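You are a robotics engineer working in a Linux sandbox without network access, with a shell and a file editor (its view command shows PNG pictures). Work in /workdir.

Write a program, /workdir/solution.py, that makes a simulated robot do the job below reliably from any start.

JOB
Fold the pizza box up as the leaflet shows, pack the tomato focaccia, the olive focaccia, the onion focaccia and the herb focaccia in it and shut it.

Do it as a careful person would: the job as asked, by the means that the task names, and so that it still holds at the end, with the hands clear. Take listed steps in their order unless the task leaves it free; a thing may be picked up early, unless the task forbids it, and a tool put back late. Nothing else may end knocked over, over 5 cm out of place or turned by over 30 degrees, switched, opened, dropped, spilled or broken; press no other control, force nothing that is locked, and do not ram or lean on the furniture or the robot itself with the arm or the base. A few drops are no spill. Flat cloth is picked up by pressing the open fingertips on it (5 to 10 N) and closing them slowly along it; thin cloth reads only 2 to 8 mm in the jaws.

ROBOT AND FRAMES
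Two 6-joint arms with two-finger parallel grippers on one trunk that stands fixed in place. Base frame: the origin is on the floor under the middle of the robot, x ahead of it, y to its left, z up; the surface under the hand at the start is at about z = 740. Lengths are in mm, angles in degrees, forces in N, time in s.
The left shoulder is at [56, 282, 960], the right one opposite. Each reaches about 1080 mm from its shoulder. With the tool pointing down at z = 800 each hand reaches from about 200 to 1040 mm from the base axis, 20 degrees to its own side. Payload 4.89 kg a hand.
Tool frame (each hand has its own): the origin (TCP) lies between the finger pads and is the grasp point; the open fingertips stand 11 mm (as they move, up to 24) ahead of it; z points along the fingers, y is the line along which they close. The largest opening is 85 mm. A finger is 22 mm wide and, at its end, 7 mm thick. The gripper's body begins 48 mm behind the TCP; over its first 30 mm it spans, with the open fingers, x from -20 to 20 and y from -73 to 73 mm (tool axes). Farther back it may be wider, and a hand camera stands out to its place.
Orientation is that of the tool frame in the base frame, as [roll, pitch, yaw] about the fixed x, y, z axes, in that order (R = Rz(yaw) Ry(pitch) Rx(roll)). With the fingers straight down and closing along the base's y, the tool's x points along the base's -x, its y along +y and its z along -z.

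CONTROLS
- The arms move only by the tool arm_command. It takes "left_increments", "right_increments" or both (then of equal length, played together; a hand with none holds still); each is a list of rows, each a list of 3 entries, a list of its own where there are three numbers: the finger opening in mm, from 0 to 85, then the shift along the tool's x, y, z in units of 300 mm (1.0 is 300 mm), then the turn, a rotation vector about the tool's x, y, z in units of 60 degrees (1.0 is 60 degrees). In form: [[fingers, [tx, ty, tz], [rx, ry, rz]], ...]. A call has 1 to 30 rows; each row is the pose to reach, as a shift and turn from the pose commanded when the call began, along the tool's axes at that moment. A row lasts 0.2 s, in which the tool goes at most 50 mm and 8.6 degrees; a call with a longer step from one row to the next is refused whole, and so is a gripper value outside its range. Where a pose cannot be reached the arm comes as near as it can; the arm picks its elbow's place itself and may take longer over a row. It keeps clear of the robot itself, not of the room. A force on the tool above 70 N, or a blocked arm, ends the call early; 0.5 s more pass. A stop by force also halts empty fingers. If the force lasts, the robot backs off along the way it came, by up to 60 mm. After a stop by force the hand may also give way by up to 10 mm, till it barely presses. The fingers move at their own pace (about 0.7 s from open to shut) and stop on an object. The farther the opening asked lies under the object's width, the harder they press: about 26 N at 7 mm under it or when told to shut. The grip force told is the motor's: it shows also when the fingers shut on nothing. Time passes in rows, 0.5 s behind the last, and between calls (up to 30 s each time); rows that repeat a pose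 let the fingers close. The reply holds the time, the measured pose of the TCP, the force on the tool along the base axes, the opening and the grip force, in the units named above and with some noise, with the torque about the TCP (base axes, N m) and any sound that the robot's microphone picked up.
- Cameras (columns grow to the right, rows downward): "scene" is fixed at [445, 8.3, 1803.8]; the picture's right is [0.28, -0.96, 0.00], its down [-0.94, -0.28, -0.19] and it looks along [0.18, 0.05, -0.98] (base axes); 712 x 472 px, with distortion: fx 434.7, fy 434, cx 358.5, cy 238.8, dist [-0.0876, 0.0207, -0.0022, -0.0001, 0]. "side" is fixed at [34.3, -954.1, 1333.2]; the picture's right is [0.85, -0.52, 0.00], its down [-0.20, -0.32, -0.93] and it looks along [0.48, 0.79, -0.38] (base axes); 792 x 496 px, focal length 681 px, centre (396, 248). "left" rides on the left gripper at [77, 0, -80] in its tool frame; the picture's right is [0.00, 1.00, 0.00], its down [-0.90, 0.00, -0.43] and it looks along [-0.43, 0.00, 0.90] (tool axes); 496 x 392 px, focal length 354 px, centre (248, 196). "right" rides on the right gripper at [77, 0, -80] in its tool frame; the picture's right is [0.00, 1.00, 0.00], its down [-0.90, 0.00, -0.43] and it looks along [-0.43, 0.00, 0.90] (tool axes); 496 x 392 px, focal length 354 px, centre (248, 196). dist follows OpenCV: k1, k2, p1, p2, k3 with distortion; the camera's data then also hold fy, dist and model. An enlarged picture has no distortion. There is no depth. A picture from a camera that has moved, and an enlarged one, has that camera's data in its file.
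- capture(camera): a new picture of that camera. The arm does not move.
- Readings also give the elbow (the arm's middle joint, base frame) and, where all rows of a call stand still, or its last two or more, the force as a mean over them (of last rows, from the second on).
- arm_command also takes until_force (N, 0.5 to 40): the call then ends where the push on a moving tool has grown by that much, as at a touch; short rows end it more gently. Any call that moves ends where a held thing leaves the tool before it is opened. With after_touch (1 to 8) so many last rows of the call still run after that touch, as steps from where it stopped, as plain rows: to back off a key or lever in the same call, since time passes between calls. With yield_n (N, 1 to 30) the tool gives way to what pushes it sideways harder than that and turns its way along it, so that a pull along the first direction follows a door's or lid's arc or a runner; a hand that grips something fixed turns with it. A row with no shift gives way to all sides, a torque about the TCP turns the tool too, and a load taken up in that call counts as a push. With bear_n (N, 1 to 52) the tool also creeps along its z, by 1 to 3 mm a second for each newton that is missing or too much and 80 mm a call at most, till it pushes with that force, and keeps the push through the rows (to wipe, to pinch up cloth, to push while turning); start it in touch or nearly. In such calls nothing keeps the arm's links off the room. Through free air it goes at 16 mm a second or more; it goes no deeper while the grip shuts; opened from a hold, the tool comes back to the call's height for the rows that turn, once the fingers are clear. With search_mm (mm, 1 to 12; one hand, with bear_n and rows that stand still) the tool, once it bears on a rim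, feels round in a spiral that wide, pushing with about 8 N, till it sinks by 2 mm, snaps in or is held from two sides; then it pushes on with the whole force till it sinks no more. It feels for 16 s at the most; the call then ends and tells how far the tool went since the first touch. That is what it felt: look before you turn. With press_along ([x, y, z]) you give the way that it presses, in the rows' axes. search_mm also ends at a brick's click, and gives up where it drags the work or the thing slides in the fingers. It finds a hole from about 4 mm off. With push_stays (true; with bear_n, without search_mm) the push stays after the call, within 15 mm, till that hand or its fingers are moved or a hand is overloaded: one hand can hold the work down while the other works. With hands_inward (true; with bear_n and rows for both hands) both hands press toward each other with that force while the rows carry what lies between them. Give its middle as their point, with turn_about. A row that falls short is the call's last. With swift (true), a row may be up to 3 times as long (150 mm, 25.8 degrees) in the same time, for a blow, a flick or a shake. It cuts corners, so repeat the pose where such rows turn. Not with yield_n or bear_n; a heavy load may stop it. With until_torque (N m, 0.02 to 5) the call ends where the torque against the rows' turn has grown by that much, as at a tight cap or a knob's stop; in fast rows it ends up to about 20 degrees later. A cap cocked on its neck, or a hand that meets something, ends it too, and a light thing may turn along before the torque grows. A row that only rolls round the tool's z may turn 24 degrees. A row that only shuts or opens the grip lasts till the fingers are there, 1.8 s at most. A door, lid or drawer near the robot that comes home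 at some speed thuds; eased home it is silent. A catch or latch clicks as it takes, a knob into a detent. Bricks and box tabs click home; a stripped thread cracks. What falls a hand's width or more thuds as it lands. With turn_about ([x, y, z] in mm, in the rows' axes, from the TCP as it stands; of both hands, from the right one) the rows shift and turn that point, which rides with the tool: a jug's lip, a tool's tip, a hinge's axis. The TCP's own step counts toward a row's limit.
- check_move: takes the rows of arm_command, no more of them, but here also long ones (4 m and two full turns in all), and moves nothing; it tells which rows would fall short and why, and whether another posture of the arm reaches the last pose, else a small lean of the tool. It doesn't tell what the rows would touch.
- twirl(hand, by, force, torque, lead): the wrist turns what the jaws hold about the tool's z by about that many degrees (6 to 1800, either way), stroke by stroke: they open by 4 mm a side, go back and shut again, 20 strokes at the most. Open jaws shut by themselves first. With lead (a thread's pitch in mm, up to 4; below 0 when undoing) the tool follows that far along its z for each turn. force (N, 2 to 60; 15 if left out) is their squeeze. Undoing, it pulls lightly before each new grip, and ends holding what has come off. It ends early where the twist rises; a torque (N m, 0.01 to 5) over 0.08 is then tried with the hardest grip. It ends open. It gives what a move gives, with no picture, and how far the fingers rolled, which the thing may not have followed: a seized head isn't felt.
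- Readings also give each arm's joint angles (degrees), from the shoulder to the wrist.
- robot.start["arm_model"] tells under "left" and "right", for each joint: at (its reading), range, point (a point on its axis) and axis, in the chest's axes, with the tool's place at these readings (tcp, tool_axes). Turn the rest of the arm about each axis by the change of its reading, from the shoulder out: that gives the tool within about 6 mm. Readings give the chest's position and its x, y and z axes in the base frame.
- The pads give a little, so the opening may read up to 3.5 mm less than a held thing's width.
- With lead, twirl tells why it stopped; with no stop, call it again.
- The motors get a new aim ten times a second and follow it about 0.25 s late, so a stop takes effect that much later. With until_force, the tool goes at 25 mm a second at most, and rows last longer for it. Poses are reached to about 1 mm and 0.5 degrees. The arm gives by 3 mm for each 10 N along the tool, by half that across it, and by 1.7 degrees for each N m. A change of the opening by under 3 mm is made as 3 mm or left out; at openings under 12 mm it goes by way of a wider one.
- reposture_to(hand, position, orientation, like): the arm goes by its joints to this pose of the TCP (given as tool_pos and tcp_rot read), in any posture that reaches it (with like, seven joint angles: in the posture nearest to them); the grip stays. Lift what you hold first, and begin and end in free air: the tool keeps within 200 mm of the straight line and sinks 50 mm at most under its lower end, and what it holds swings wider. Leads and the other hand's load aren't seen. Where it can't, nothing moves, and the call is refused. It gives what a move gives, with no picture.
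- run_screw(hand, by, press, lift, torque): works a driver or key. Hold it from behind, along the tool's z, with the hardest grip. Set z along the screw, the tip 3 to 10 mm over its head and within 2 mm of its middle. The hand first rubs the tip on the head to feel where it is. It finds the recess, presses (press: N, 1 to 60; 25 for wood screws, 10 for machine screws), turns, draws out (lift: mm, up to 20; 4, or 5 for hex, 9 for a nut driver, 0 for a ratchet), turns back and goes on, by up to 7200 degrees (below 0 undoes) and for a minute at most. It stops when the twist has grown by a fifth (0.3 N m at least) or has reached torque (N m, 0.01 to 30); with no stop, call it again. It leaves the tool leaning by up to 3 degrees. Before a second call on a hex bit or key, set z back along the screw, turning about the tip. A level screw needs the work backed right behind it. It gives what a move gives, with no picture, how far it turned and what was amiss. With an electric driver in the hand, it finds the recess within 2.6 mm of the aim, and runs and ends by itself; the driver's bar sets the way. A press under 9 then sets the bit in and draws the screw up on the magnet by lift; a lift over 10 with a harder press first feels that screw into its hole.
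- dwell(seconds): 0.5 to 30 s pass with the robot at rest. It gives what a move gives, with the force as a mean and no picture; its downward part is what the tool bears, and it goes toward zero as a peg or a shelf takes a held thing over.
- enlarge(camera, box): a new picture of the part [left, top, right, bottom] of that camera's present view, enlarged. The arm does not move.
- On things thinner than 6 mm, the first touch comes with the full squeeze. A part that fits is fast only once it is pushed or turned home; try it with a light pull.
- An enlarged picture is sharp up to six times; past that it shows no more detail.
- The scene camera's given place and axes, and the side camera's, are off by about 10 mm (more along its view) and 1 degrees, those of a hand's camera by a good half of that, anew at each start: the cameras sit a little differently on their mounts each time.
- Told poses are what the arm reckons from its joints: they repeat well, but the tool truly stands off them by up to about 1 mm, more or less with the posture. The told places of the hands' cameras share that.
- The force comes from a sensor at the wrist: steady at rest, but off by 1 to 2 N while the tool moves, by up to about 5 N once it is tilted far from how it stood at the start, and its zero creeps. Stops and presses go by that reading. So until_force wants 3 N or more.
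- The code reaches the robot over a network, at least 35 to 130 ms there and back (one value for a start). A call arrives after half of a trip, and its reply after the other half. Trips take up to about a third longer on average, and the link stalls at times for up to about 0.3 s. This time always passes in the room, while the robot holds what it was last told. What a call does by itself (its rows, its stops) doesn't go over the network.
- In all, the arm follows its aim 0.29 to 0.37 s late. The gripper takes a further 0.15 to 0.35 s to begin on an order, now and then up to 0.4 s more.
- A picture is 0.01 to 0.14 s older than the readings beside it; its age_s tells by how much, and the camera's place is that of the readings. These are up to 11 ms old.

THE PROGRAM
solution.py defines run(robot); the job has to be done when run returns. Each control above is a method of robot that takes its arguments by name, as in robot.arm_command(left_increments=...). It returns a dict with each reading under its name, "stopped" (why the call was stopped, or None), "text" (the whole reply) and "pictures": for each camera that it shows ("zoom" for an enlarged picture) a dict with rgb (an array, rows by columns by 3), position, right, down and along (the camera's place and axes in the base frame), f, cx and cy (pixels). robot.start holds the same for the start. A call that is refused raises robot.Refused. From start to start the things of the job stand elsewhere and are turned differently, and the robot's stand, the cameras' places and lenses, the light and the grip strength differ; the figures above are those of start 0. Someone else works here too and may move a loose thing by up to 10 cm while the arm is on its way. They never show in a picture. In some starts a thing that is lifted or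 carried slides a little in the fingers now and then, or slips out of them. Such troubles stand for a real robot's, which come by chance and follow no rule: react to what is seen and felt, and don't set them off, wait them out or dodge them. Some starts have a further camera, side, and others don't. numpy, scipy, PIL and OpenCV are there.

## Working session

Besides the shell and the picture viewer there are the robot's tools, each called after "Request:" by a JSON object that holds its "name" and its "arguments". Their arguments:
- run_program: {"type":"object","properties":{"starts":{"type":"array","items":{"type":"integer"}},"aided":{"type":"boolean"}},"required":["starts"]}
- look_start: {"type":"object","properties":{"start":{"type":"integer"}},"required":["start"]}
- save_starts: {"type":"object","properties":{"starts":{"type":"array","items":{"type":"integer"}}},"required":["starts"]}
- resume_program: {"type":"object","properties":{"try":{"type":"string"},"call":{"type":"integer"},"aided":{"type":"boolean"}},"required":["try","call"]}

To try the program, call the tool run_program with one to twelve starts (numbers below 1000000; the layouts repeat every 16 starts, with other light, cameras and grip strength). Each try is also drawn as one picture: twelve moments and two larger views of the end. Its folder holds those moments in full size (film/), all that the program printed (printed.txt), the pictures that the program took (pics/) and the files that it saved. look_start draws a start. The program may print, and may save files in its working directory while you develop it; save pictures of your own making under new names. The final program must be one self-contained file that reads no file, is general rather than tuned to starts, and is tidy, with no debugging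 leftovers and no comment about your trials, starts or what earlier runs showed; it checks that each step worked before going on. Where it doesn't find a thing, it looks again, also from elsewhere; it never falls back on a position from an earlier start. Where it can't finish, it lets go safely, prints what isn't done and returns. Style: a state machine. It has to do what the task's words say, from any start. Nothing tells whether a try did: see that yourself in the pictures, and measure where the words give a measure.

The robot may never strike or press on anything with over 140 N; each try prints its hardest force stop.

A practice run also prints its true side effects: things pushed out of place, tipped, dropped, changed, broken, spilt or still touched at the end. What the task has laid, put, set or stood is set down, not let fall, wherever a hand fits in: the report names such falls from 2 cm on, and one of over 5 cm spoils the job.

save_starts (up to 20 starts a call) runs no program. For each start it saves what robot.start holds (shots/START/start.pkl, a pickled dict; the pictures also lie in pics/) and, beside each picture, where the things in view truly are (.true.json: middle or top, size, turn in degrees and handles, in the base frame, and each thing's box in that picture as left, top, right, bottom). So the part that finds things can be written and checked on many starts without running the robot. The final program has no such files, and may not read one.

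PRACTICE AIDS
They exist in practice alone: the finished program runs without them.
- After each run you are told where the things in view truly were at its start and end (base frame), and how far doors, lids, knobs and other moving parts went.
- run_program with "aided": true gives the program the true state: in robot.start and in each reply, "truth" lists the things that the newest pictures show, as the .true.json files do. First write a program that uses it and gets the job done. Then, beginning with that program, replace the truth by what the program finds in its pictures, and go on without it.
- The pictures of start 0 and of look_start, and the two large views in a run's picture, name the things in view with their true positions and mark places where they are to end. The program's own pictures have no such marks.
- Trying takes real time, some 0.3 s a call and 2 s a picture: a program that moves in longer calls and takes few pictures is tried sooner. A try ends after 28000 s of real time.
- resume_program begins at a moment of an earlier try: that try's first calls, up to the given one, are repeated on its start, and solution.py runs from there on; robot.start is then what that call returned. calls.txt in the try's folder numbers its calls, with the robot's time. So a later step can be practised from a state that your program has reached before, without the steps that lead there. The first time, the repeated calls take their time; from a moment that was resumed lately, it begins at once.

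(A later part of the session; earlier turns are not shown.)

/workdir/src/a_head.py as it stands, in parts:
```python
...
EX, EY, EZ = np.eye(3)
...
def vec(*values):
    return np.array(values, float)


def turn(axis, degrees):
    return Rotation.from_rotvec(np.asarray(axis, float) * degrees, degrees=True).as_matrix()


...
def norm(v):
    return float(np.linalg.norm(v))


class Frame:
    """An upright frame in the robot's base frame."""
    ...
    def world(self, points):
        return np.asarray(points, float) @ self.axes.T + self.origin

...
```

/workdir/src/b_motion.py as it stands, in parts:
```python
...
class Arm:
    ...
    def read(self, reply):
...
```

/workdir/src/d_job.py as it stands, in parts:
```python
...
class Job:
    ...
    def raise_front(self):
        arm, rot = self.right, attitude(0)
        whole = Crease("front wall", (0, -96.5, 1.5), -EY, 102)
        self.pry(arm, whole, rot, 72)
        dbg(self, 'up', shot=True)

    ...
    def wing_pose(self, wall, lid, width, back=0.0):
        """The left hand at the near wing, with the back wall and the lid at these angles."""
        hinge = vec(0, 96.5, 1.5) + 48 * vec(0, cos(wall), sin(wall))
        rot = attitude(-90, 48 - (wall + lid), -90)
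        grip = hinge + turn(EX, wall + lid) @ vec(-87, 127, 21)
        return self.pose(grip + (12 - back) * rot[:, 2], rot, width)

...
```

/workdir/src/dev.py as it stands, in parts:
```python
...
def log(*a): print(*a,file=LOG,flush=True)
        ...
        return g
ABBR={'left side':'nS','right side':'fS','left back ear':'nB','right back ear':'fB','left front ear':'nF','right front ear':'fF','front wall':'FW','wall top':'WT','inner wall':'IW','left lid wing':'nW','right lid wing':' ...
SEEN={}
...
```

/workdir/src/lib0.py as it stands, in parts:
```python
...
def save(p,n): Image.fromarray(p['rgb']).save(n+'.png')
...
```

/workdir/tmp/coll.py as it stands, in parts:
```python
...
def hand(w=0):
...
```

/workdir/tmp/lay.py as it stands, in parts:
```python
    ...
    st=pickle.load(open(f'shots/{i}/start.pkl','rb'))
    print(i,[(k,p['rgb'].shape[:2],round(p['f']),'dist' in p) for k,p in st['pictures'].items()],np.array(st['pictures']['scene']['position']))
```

View /workdir/tmp/m.png

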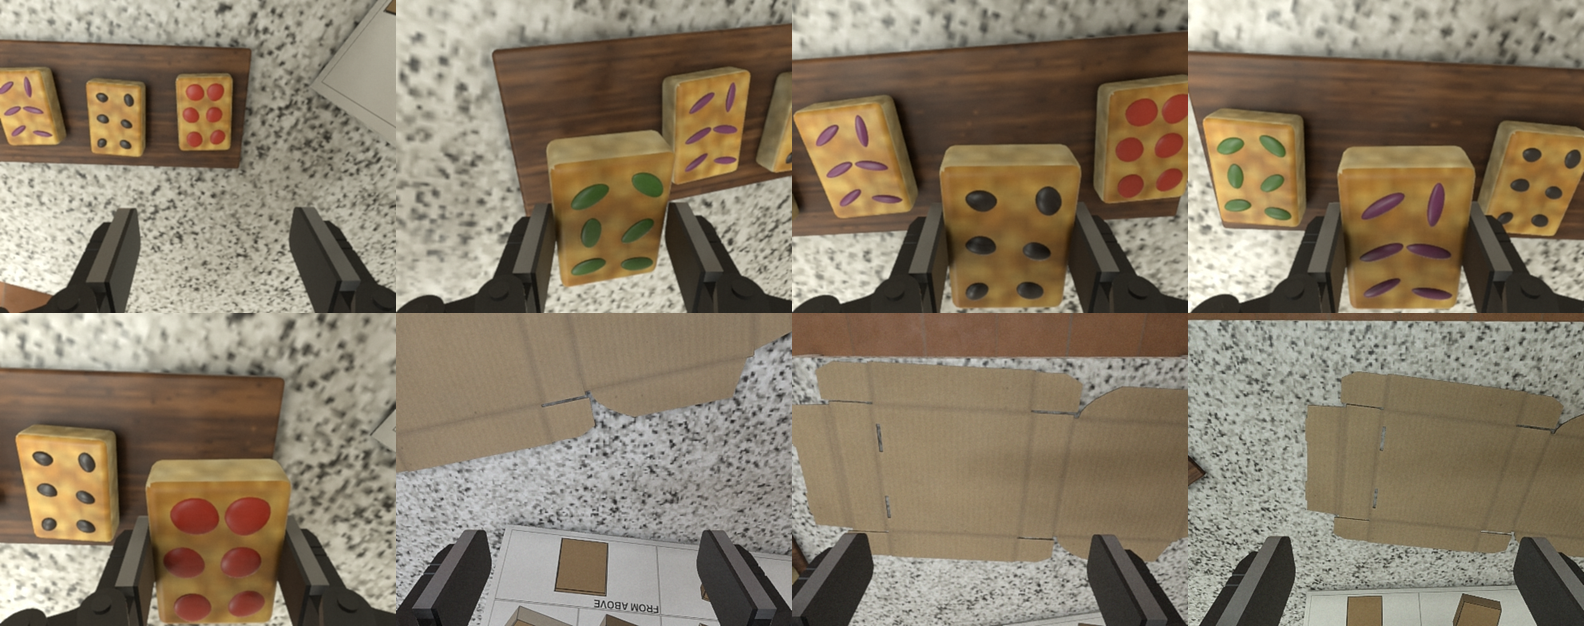

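```bash
cd /workdir && cat > src/c_vision.py <<'EOF'
# ---------------------------------------------------------------------------- the box's shape

TABLE, CARD = 740.0, 3.0
NEAR, FAR = -1, 1


class Panel:
    """A convex panel of the blank: its outline when flat, and the crease that it turns about."""

    def __init__(self, parent, hinge, out, outline):
        self.parent, self.hinge, self.axis = parent, vec(*hinge, CARD / 2), np.cross(out, EZ)
        self.corners = np.array([(x, y, z) for z in (0, CARD) for x, y in outline], float)


def blank_panels():
    def across(*half):
        return list(half) + [(-x, y) for x, y in half[::-1]]

    panels = {
        "base": Panel(None, (0, 0), EX, across((91.5, -96.5), (91.5, 96.5))),
        "back wall": Panel("base", (0, 96.5), EY, across((92.5, 96.5), (92.5, 144.5))),
        "lid": Panel("back wall", (0, 144.5), EY, across((88.5, 144.5), (88.5, 327.5))),
        "flap": Panel("lid", (0, 327.5), EY, across((83, 327.5), (83, 354), (71, 367.5))),
        "front wall": Panel("base", (0, -96.5), -EY, across((92.5, -96.5), (92.5, -144.5))),
        "wall top": Panel("front wall", (0, -144.5), -EY, across((92.5, -144.5), (89, -151.4))),
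        "inner wall": Panel("wall top", (0, -151.4), -EY, across((89, -151.4), (86, -198.5))),
    }
    for s in (NEAR, FAR):
        def mirrored(*outline):
            return [(s * x, y) for x, y in outline]

        panels["side", s] = Panel("base", (91.5 * s, 0), s * EX, mirrored(
            (91.5, -93.2), (140, -93.2), (140, 93.2), (91.5, 93.2)))
        panels["back ear", s] = Panel(("side", s), (0, 93.2), EY, mirrored(
            (95, 93.2), (138, 93.2), (138, 128), (128, 149), (95, 149)))
        panels["front ear", s] = Panel(("side", s), (0, -93.2), -EY, mirrored(
            (95, -93.2), (138, -93.2), (138, -134), (128, -154), (95, -154)))
        panels["wing", s] = Panel("lid", (87 * s, 0), s * EX, mirrored(
            (87, 149), (127, 194), (127, 305), (87, 321)))
        panels["tab", s] = Panel("inner wall", (0, -198.5), -EY, mirrored(
            (34, -198.5), (67, -198.5), (67, -201.5), (34, -201.5)))
    return panels


PANELS = blank_panels()


def folded(angles):
    """The corners of every panel in the box frame, with the creases at these angles."""
    poses = {None: (np.eye(3), np.zeros(3))}
    for name, panel in PANELS.items():
        rot, shift = poses[panel.parent]
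        step = cv2.Rodrigues(panel.axis * np.radians(angles.get(name, 0.0)))[0]
        poses[name] = rot @ step, rot @ (panel.hinge - step @ panel.hinge) + shift
    return [panel.corners @ poses[name][0].T + poses[name][1] for name, panel in PANELS.items()]


# ---------------------------------------------------------------------------- pictures

def ramp(values, zero, one):
    return np.clip((values - zero) / (one - zero), 0, 1)


def lookup(image, pixels, outside=0.0):
    """The image's values at an array of (column, row) places."""
    rows_columns = np.moveaxis(pixels[..., ::-1], -1, 0) - 0.5
    return ndimage.map_coordinates(image.astype(np.float32), rows_columns, order=1, cval=outside)


class View:
    """A picture with its camera. Its colours are told against the table's neutral stone."""

    def __init__(self, picture, mount=None):
        self.picture = picture
        self.mount = np.zeros(6) if mount is None else mount
        self.axes = np.array([picture["right"], picture["down"], picture["along"]], float)
        self.focal = vec(picture["f"], picture.get("fy", picture["f"]))
        self.centre = vec(picture["cx"], picture["cy"])
        rgb = cv2.GaussianBlur(picture["rgb"].astype(np.float32), (0, 0), 1.0) + 2
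        self.size = vec(*rgb.shape[1::-1])
        pixels = rgb.reshape(-1, 3)
        pixels = pixels[pixels.max(1) < 252]
        stone = pixels[(pixels[:, 2] > np.percentile(pixels[:, 2], 90))]
        white = np.median(stone / stone[:, 1:2], 0) * np.median(stone[:, 1])
        rgb = rgb / white
        self.light = rgb[..., 1]
        self.red, self.yellow = np.log(rgb[..., 0] / rgb[..., 1]), np.log(rgb[..., 1] / rgb[..., 2])
        self.card = (ramp(self.yellow, 0.06, 0.14) * ramp(self.yellow, 0.42, 0.34) * ramp(self.red, 0.02, 0.07)
                     * ramp(self.red, 0.24, 0.18) * ramp(self.light, 0.16, 0.24))
        self.dark = cv2.GaussianBlur(self.light, (0, 0), 2.5) < 0.36

    def camera(self, mount=None):
        """The camera's place and axes, given how it sits on its mount (mm and degrees)."""
        mount = self.mount if mount is None else mount
        twist = cv2.Rodrigues(np.radians(mount[3:]))[0]
        return self.picture["position"] + mount[:3] @ self.axes, twist.T @ self.axes

    def project(self, points, mount=None):
        place, axes = self.camera(mount)
        local = (points - place) @ axes.T
        x, y = np.moveaxis(local[..., :2] / np.maximum(local[..., 2:], 20), -1, 0)
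        if self.picture.get("dist") is not None:
            k1, k2, p1, p2, k3 = self.picture["dist"]
            r2 = np.minimum(x * x + y * y, 2.0)
            gain = 1 + r2 * (k1 + r2 * (k2 + r2 * k3))
            x, y = (x * gain + 2 * p1 * x * y + p2 * (r2 + 2 * x * x),
                    y * gain + 2 * p2 * x * y + p1 * (r2 + 2 * y * y))
        return np.stack([x, y], -1) * self.focal + self.centre

    def on_plane(self, pixels, height):
        """Where the rays of an undistorted picture meet a level plane."""
        place, axes = self.camera()
        flat = (pixels - self.centre) / self.focal
        rays = np.concatenate([flat, np.ones_like(flat[..., :1])], -1) @ axes
        return place + rays * (height - place[2]) / rays[..., 2:]

    def sees(self, pixels, margin=0.0):
        return np.all((pixels > margin) & (pixels < self.size - margin), -1)


def hull_edges(pixels):
    """The edges of the points' convex hull: the indices of their ends, and their outward normals."""
    first = cv2.convexHull(pixels.astype(np.float32), returnPoints=False).ravel()
    second = np.roll(first, -1)
    run = pixels[second] - pixels[first]
    normals = run[:, ::-1] * vec(1, -1) / np.maximum(np.linalg.norm(run, axis=1, keepdims=True), 1e-9)
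    return first, second, normals


def outside_by(points, pixels):
    """How far the points lie outside the convex hull of the pixels."""
    first, _, normals = hull_edges(pixels)
    return (points @ normals.T - np.sum(pixels[first] * normals, 1)).max(-1)


class Outline:
    """Points of the box's expected outline in a view, each with the card's edge found near it."""

    def __init__(self, view, box, angles, reach):
        self.view = view
        shapes = [view.project(box.world(corners)) for corners in folded(angles)]
        rows, offset = [], 0
        for pixels in shapes:
            for i, j, normal in zip(*hull_edges(pixels)):
                count = min(int(norm(pixels[j] - pixels[i]) / 4), 200)
                rows += [(offset + i, offset + j, (k + 0.5) / count, *normal) for k in range(count)]
            offset += len(pixels)
        rows = np.array(rows)
        self.ends, self.share, self.normals = rows[:, :2].astype(int), rows[:, 2:3], rows[:, 3:]
        at = self.pixels(box, angles)
        beyond = at[:, None] + vec(1, 3, 6)[:, None] * self.normals[:, None]
        free = np.all([outside_by(beyond, pixels).min(1) > 0 for pixels in shapes], 0)
        self.keep(free & view.sees(at, 6))
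        at = self.pixels(box, angles)
        self.expected = len(at)

        steps = np.arange(-reach - 4, reach + 4.1, 0.5)
        across = at[:, None] + steps[:, None] * self.normals[:, None]
        kernel = np.r_[np.ones(8), 0, -np.ones(8)] / 8
        drop = ndimage.correlate1d(lookup(view.card, across, 0.5), kernel, axis=1)[:, 8:-8]
        best = (drop - 0.004 * np.abs(steps[8:-8])).argmax(1)
        self.found = at + steps[8:-8][best, None] * self.normals
        hidden = lookup(view.dark, self.found + 4 * self.normals, 1.0) > 0.5
        clear = (drop[np.arange(len(at)), best] > 0.55) & ~hidden
        self.found = self.found[clear]
        self.keep(clear)

    def keep(self, chosen):
        self.ends, self.share, self.normals = self.ends[chosen], self.share[chosen], self.normals[chosen]

    def pixels(self, box, angles, mount=None):
        corners = box.world(np.vstack(folded(angles)))
        points = corners[self.ends[:, 0]] * (1 - self.share) + corners[self.ends[:, 1]] * self.share
        return self.view.project(points, mount)

    def misses(self, box, angles, mount=None):
        return np.sum((self.pixels(box, angles, mount) - self.found) * self.normals, 1)


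def shifted(box, change):
    return Frame(box.origin + vec(*change[:2], 0), box.yaw + change[2])


def fit_box(views, box, angles, loose=(), reaches=(16, 8, 4, 3)):
    """Fits the box's place and the loose creases to its outline.
    Also tells how many points of the outline were found where they belong, and their share."""
    angles = dict(angles)
    for reach in reaches:
        outlines = [Outline(view, box, angles, reach) for view in views]

        def changed(change):
            return shifted(box, change), {**angles, **{n: angles[n] + d for n, d in zip(loose, change[3:])}}

        def misses(change):
            leash = change * np.r_[0.1, 0.1, 0.3, [0.15] * len(loose)]
            return np.concatenate([outline.misses(*changed(change)) for outline in outlines] + [leash])

        fit = least_squares(misses, np.zeros(3 + len(loose)), loss="cauchy", f_scale=reach / 4, max_nfev=12)
        box, angles = changed(fit.x)
    good = int(np.sum(np.abs(fit.fun[:-len(fit.x)]) < 2))
    return box, angles, good, good / max(1, sum(outline.expected for outline in outlines))


def fit_mounts(views, box):
    """Finds how the hands' cameras sit from views of the flat blank, given per hand.
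    Also tells the blank's place and the least share of its outline that agrees in a view."""
    mounts = {side: np.zeros(6) for side in views}
    for reach in (24, 12, 6, 3):
        outlines = [(k, Outline(view, box, {}, reach)) for k, side in enumerate(views) for view in views[side]]

        def misses(values):
            place, seats = shifted(box, values), values[3:].reshape(-1, 6)
            leash = (seats * np.repeat([0.5, 4.0], 3)).ravel()
            return np.concatenate([outline.misses(place, {}, seats[k]) for k, outline in outlines] + [leash])

        start = np.r_[np.zeros(3), np.concatenate(list(mounts.values()))]
        values = least_squares(misses, start, loss="soft_l1", f_scale=reach / 4, max_nfev=15).x
        box, mounts = shifted(box, values), dict(zip(views, values[3:].reshape(-1, 6)))
        for side in views:
            for view in views[side]:
                view.mount = mounts[side]
    return mounts, box, min(np.sum(np.abs(o.misses(box, {})) < 2) / max(1, o.expected) for _, o in outlines)


class Plan:
    """The table as a view shows it from straight above; rows run along x, columns along y."""

    CELL = 2.5

    def __init__(self, view, height=TABLE):
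        self.view = view
        xs, ys = np.arange(300, 1250, self.CELL), np.arange(-800, 900, self.CELL)
        self.points = np.stack(np.meshgrid(xs, ys, [height], indexing="ij"), -1)[:, :, 0]
        self.pixels = view.project(self.points)

    def of(self, image):
        return lookup(image, self.pixels)

    def find_blank(self):
        """The flat blank's frame and the share of it that shows as card."""
        card, best = self.of(self.view.card), (-1.0, None)
        corner = vec(-400, -330)
        for yaw in range(-44, 45, 2):
            shape = np.zeros((320, 300), np.uint8)
            for corners in folded({}):
                cells = ((corners @ turn(EZ, yaw).T)[:, :2] - corner) / self.CELL
                cv2.fillConvexPoly(shape, cv2.convexHull(np.round(cells[:, ::-1]).astype(np.int32)), 1)
            stencil = 2.0 * shape - cv2.dilate(shape, np.ones((21, 21), np.uint8))
            padded = np.pad(card, 80)
            scores = cv2.matchTemplate(padded, stencil.astype(np.float32), cv2.TM_CCORR) / shape.sum()
            cell = np.unravel_index(scores.argmax(), scores.shape)
            if scores[cell] > best[0]:
                origin = self.points[0, 0, :2] + (vec(*cell) - 80) * self.CELL - corner
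                best = float(scores[cell]), Frame((*origin, TABLE), yaw)
        return best[1], best[0]

    def find_edge(self, box):
        """The x of the table's near edge in front of the box, where speckled stone meets the floor."""
        view = self.view
        grain = np.abs(view.light - cv2.GaussianBlur(view.light, (0, 0), 2))
        stone = self.of((np.abs(view.red) < 0.08) & (np.abs(view.yellow) < 0.1) & ~view.dark
                        & (cv2.blur(grain, (5, 5)) > 0.012))
        floor = self.of(view.red > 0.2)
        xs, ys = self.points[:, 0, 0], self.points[0, :, 1]
        near = np.abs(ys - box.origin[1]) < 480
        best = -1.0, None
        for slope in np.arange(-0.04, 0.041, 0.008):
            rows = np.arange(len(xs))[:, None] + slope * (ys[near] - box.origin[1]) / self.CELL
            level = [ndimage.map_coordinates(part, [rows, np.flatnonzero(near) + 0 * rows], order=1).mean(1)
                     for part in (stone, floor)]
            rise = np.convolve(level[0] - level[1], np.r_[np.ones(8), -np.ones(8)] / 8, "same")
            rise[(xs > box.origin[0] - 40) | (xs < xs[12])] = 0
            best = max(best, (float(rise.max()), float(xs[rise.argmax()] - self.CELL / 2)))
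        return best[1], best[0]

    def find_things(self):
        """Points of the board, the food and the floor: all that is more coloured than card."""
        view = self.view
        coloured = self.of((view.red > 0.2) | (view.yellow > 0.34)) > 0.5
        return self.points[ndimage.binary_opening(coloured, np.ones((3, 3)))]
EOF
cat > tmp/v0.py <<'EOF'
import sys,json,glob,pickle,time
for f in('a_head','b_motion','c_vision'): exec(open(f'/workdir/src/{f}.py').read())
from PIL import Image
np.set_printoptions(precision=1,suppress=True,linewidth=200)
def truth(i):
    T={}
    for f in glob.glob(f'/workdir/shots/{i}/pics/*.true.json'):
        for t in json.load(open(f))['things']: T[t['name']]=t
    return T
def draw(view,box,angles,reach=3,s=2):
    im=cv2.resize(view.picture['rgb'],None,fx=s,fy=s,interpolation=cv2.INTER_CUBIC).copy()
    for c in folded(angles):
        h=cv2.convexHull((view.project(box.world(c))*s*16-8).astype(np.int32)); cv2.polylines(im,[h],True,(0,0,255),1,cv2.LINE_AA,4)
    o=Outline(view,box,angles,reach)
    for p,m in zip(o.found,o.misses(box,angles)): cv2.circle(im,tuple((p*s*16-8).astype(int)),24,(0,255,0) if abs(m)<1 else (255,0,0),-1,cv2.LINE_AA,4)
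    return im
EOF
cat > tmp/v1.py <<'EOF'
exec(open('/workdir/tmp/v0.py').read())
ims=[]
for i in range(16):
    T=truth(i); st=pickle.load(open(f'shots/{i}/start.pkl','rb')); t0=time.time()
    v=View(st['pictures']['scene']); P=Plan(v); b,s=P.find_blank(); e,es=P.find_edge(b)
    b2,_,n,sh=fit_box([v],b,{},reaches=(4,2))
    tb=T['pizza box']; th=P.find_things()
    print(i,'err',b2.origin[:2]-tb['centre'][:2],round(b2.yaw-tb['yaw'],1),'coarse',b.origin[:2]-b2.origin[:2],round(s,2),n,round(sh,2),'edge',round(e-(b2.origin[0]-tb['centre'][0])),round(es,2),round(time.time()-t0,1))
    im=np.stack([P.of(st['pictures']['scene']['rgb'][...,k]) for k in range(3)],-1).astype(np.uint8)
    c=((th[:,:2]-P.points[0,0,:2])/2.5).round().astype(int); im[c[:,0],c[:,1],2]=255
    im[int((e-300)/2.5)]=(0,255,0)
    for q in folded({}): cv2.polylines(im,[cv2.convexHull(((b2.world(q)[:,:2]-P.points[0,0,:2])/2.5)[:,::-1].round().astype(np.int32))],True,(255,0,0))
    ims.append(im[::-1,::-1])
Image.fromarray(np.vstack([np.hstack(ims[k:k+4]) for k in range(0,16,4)])).resize((1904,1064),Image.LANCZOS).save('tmp/m.png')
EOF
python3 tmp/v1.py
```

```text
0 err [0.9 7.2] 0.2 coarse [-1.4  0.3] 0.9 115 0.75 edge 478 1.59 0.7
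1 err [-0.9 -1.8] -0.2 coarse [-0.1  0.8] 0.96 165 0.91 edge 477 1.22 0.6
2 err [ -2.8 -12.1] 0.3 coarse [0.8 0.6] 0.96 121 0.97 edge 629 1.64 0.6
3 err [-4.2 -2.5] -0.2 coarse [-0.8  2. ] 0.97 180 0.98 edge 578 1.68 0.6
4 err [-6.3 31.5] 0.6 coarse [-0.2  4.5] 0.95 120 0.59 edge 623 1.33 0.6
5 err [-11.4  16.8] -0.0 coarse [-0.6  3.7] 0.96 148 0.78 edge 575 1.81 0.7
6 err [ 8.2 -5.1] 0.1 coarse [-2.7 -3.4] 0.79 119 0.85 edge 476 1.35 0.7
7 err [ 5.4 29.8] -0.8 coarse [1.6 3.2] 0.97 139 0.83 edge 578 1.38 0.7
8 err [ -8.5 -10.6] 1.0 coarse [4.  2.6] 0.96 152 0.78 edge 627 1.8 0.7
9 err [ -9.3 -20.7] 0.1 coarse [0.8 0.7] 0.96 126 0.97 edge 531 1.59 0.7
10 err [-10.1   6.7] -0.3 coarse [0.1 2.8] 0.96 142 0.75 edge 574 1.44 0.7
11 err [8.5 7.3] 0.4 coarse [-0.5 -0.3] 0.97 160 0.94 edge 630 1.73 0.7
12 err [-8.  -2.4] -0.7 coarse [ 1.  -0.6] 0.97 150 0.96 edge 577 1.68 0.6
13 err [ 8.9 11.5] -0.8 coarse [ 1.6 -0.5] 0.97 175 0.97 edge 627 1.57 0.7
14 err [4.6 4.4] -0.8 coarse [-0.1  1.6] 0.96 149 0.97 edge 629 1.67 0.7
15 err [ -3.8 -32.1] -0.5 coarse [-1.2  6.6] 0.93 83 0.51 edge 630 1.8 0.7
```

View /workdir/tmp/m.png

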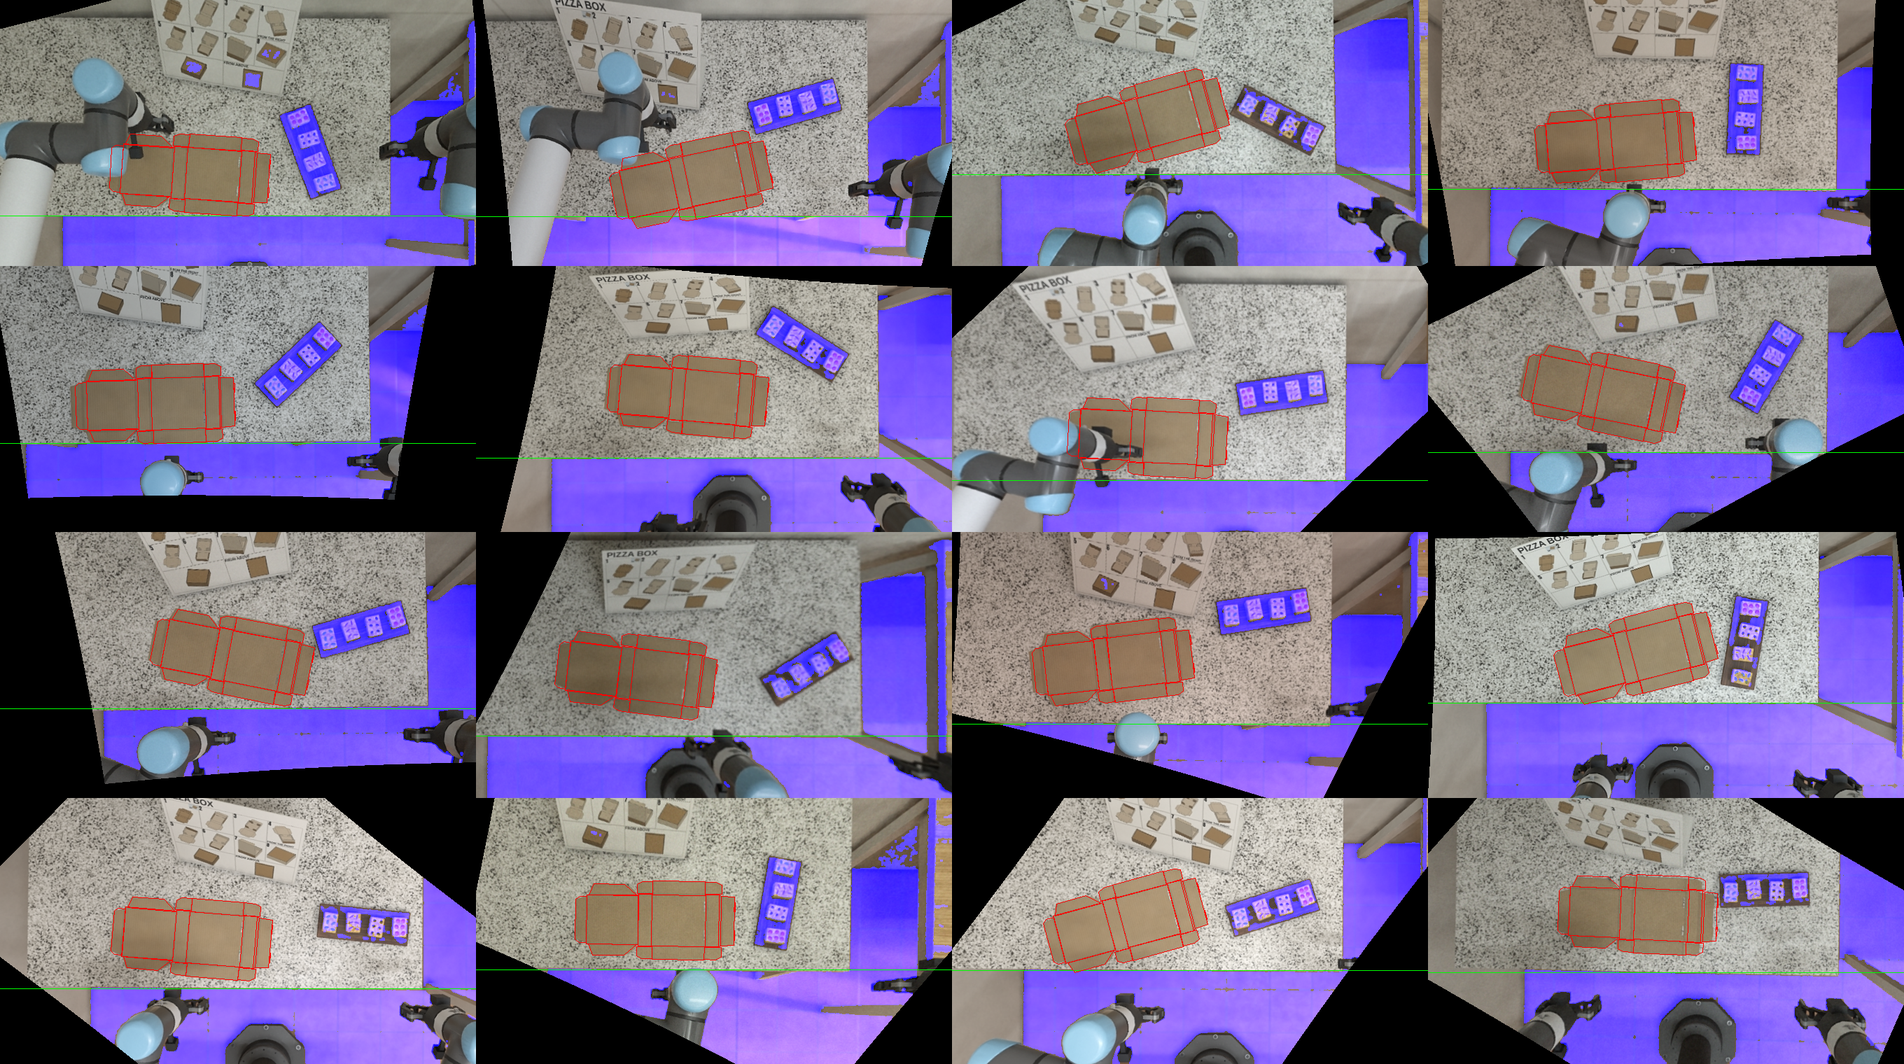

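```bash
cd /workdir && cat > tmp/v2.py <<'EOF'
exec(open('/workdir/tmp/v0.py').read())
from collections import defaultdict
R=defaultdict(list); names=[n for n,p in PANELS.items() for _ in p.corners]; flat=np.vstack(folded({})); ims=[]
for i in range(16):
    T=truth(i); st=pickle.load(open(f'shots/{i}/start.pkl','rb')); t0=time.time()
    v=View(st['pictures']['left']); tb=T['pizza box']; b=Frame((*tb['centre'][:2],740),tb['yaw'])
    m,b2,sh=fit_mounts({'left':[v]},b)
    o=Outline(v,b2,{},4); mi=o.misses(b2,{})
    print(i,m['left'],b2.origin-b.origin,round(b2.yaw-b.yaw,1),round(sh,2),len(mi),round(mi.std(),2),round(mi.mean(),2),round(time.time()-t0,1))
    if len(mi)>120:
        for (a,c),x in zip(o.ends,mi): R[str(names[a]),tuple(sorted([tuple(flat[a][:2]),tuple(flat[c][:2])]))].append(x)
    if i in(6,9): ims.append(draw(v,b2,{}))
for k,x in sorted(R.items()):
    if len(x)>15 and abs(np.mean(x))>0.3: print(k[0],np.array(k[1]).ravel(),len(x),round(np.mean(x),2),round(np.std(x),2))
Image.fromarray(np.hstack(ims)[:620]).save('tmp/m.png')
EOF
python3 tmp/v2.py
```

```text
0 [ 0.  -0.7  3.5  0.2 -0.5 -0.1] [-5.7 -4.   0. ] 0.3 0.86 139 1.33 -0.14 0.2
1 [-0.  -0.6  1.7  0.  -0.3 -0.1] [ 0.3 -1.6  0. ] -0.5 0.85 143 1.27 -0.16 0.2
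2 [-0.   0.8 -7.   0.  -0.2 -0.1] [4.5 0.8 0. ] 0.0 0.81 239 0.91 -0.21 0.2
3 [-0.   0.5 -1.3 -0.1 -0.2 -0.1] [ 1.4 -5.4  0. ] 0.4 0.86 212 0.7 -0.11 0.1
4 [ 0.   0.5 -1.5  0.  -0.1 -0. ] [7.8 3.8 0. ] 0.5 0.83 133 0.95 -0.11 0.1
5 [-0.   0.1 -0.2 -0.6 -0.5 -0.1] [-9.4 -0.3  0. ] 0.1 0.77 212 0.93 -0.12 0.1
6 [ 0.  -0.7  2.3  0.4 -0.8 -0.1] [ 0.2 -8.   0. ] 0.1 0.85 272 1.03 -0.24 0.2
7 [-0.   0.6 -2.  -0.5 -0.2 -0.1] [-1.8 -7.6  0. ] -0.6 0.85 196 0.56 -0.07 0.2
8 [-0.  -0.8  9.5 -0.  -0.3 -0.1] [1.2 6.2 0. ] -0.0 0.74 167 0.79 -0.17 0.1
9 [-0.  -0.7  3.7 -0.  -0.1 -0. ] [-1.1  6.5  0. ] 0.1 0.86 207 0.9 -0.2 0.2
10 [ 0.   0.8 -5.5 -0.1 -0.  -0. ] [-2.   4.8  0. ] 0.6 0.75 154 0.76 -0.17 0.2
11 [-0.  -0.8 11.7 -0.1  0.2  0.1] [ 4.8 -5.3  0. ] 0.1 0.77 161 1.2 -0.09 0.2
12 [ 0.   0.6 -1.8  0.  -0.1 -0.1] [-5.4  6.2  0. ] -0.7 0.8 236 0.94 -0.25 0.1
13 [-0.  -0.8  6.2  0.  -0.2 -0.1] [4.3 1.4 0. ] 0.3 0.76 134 0.85 -0.19 0.1
14 [ 0.   0.4 -1.1 -0.  -0.1 -0. ] [6.6 4.6 0. ] 0.2 0.87 175 0.58 -0.09 0.1
15 [-0.   0.5 -1.3 -1.2 -0.  -0. ] [ 9.6 -1.5  0. ] 0.7 0.77 213 1.1 -0.16 0.1
('back ear', -1) [-138.  128. -128.  149.] 63 -0.61 0.48
('back ear', -1) [-128.  149.  -95.  149.] 82 -0.91 0.61
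('front ear', -1) [-128. -154.  -95. -154.] 74 0.32 0.36
('wing', -1) [-127.  194.  -87.  149.] 157 -2.1 1.49
('wing', -1) [-127.  305.  -87.  321.] 23 -1.28 0.62
('wing', 1) [ 87. 149. 127. 194.] 87 -2.48 1.36
('wing', 1) [ 87. 321. 127. 305.] 41 -0.46 0.4
inner wall [  86.  -198.5   89.  -151.4] 72 0.34 0.31
```

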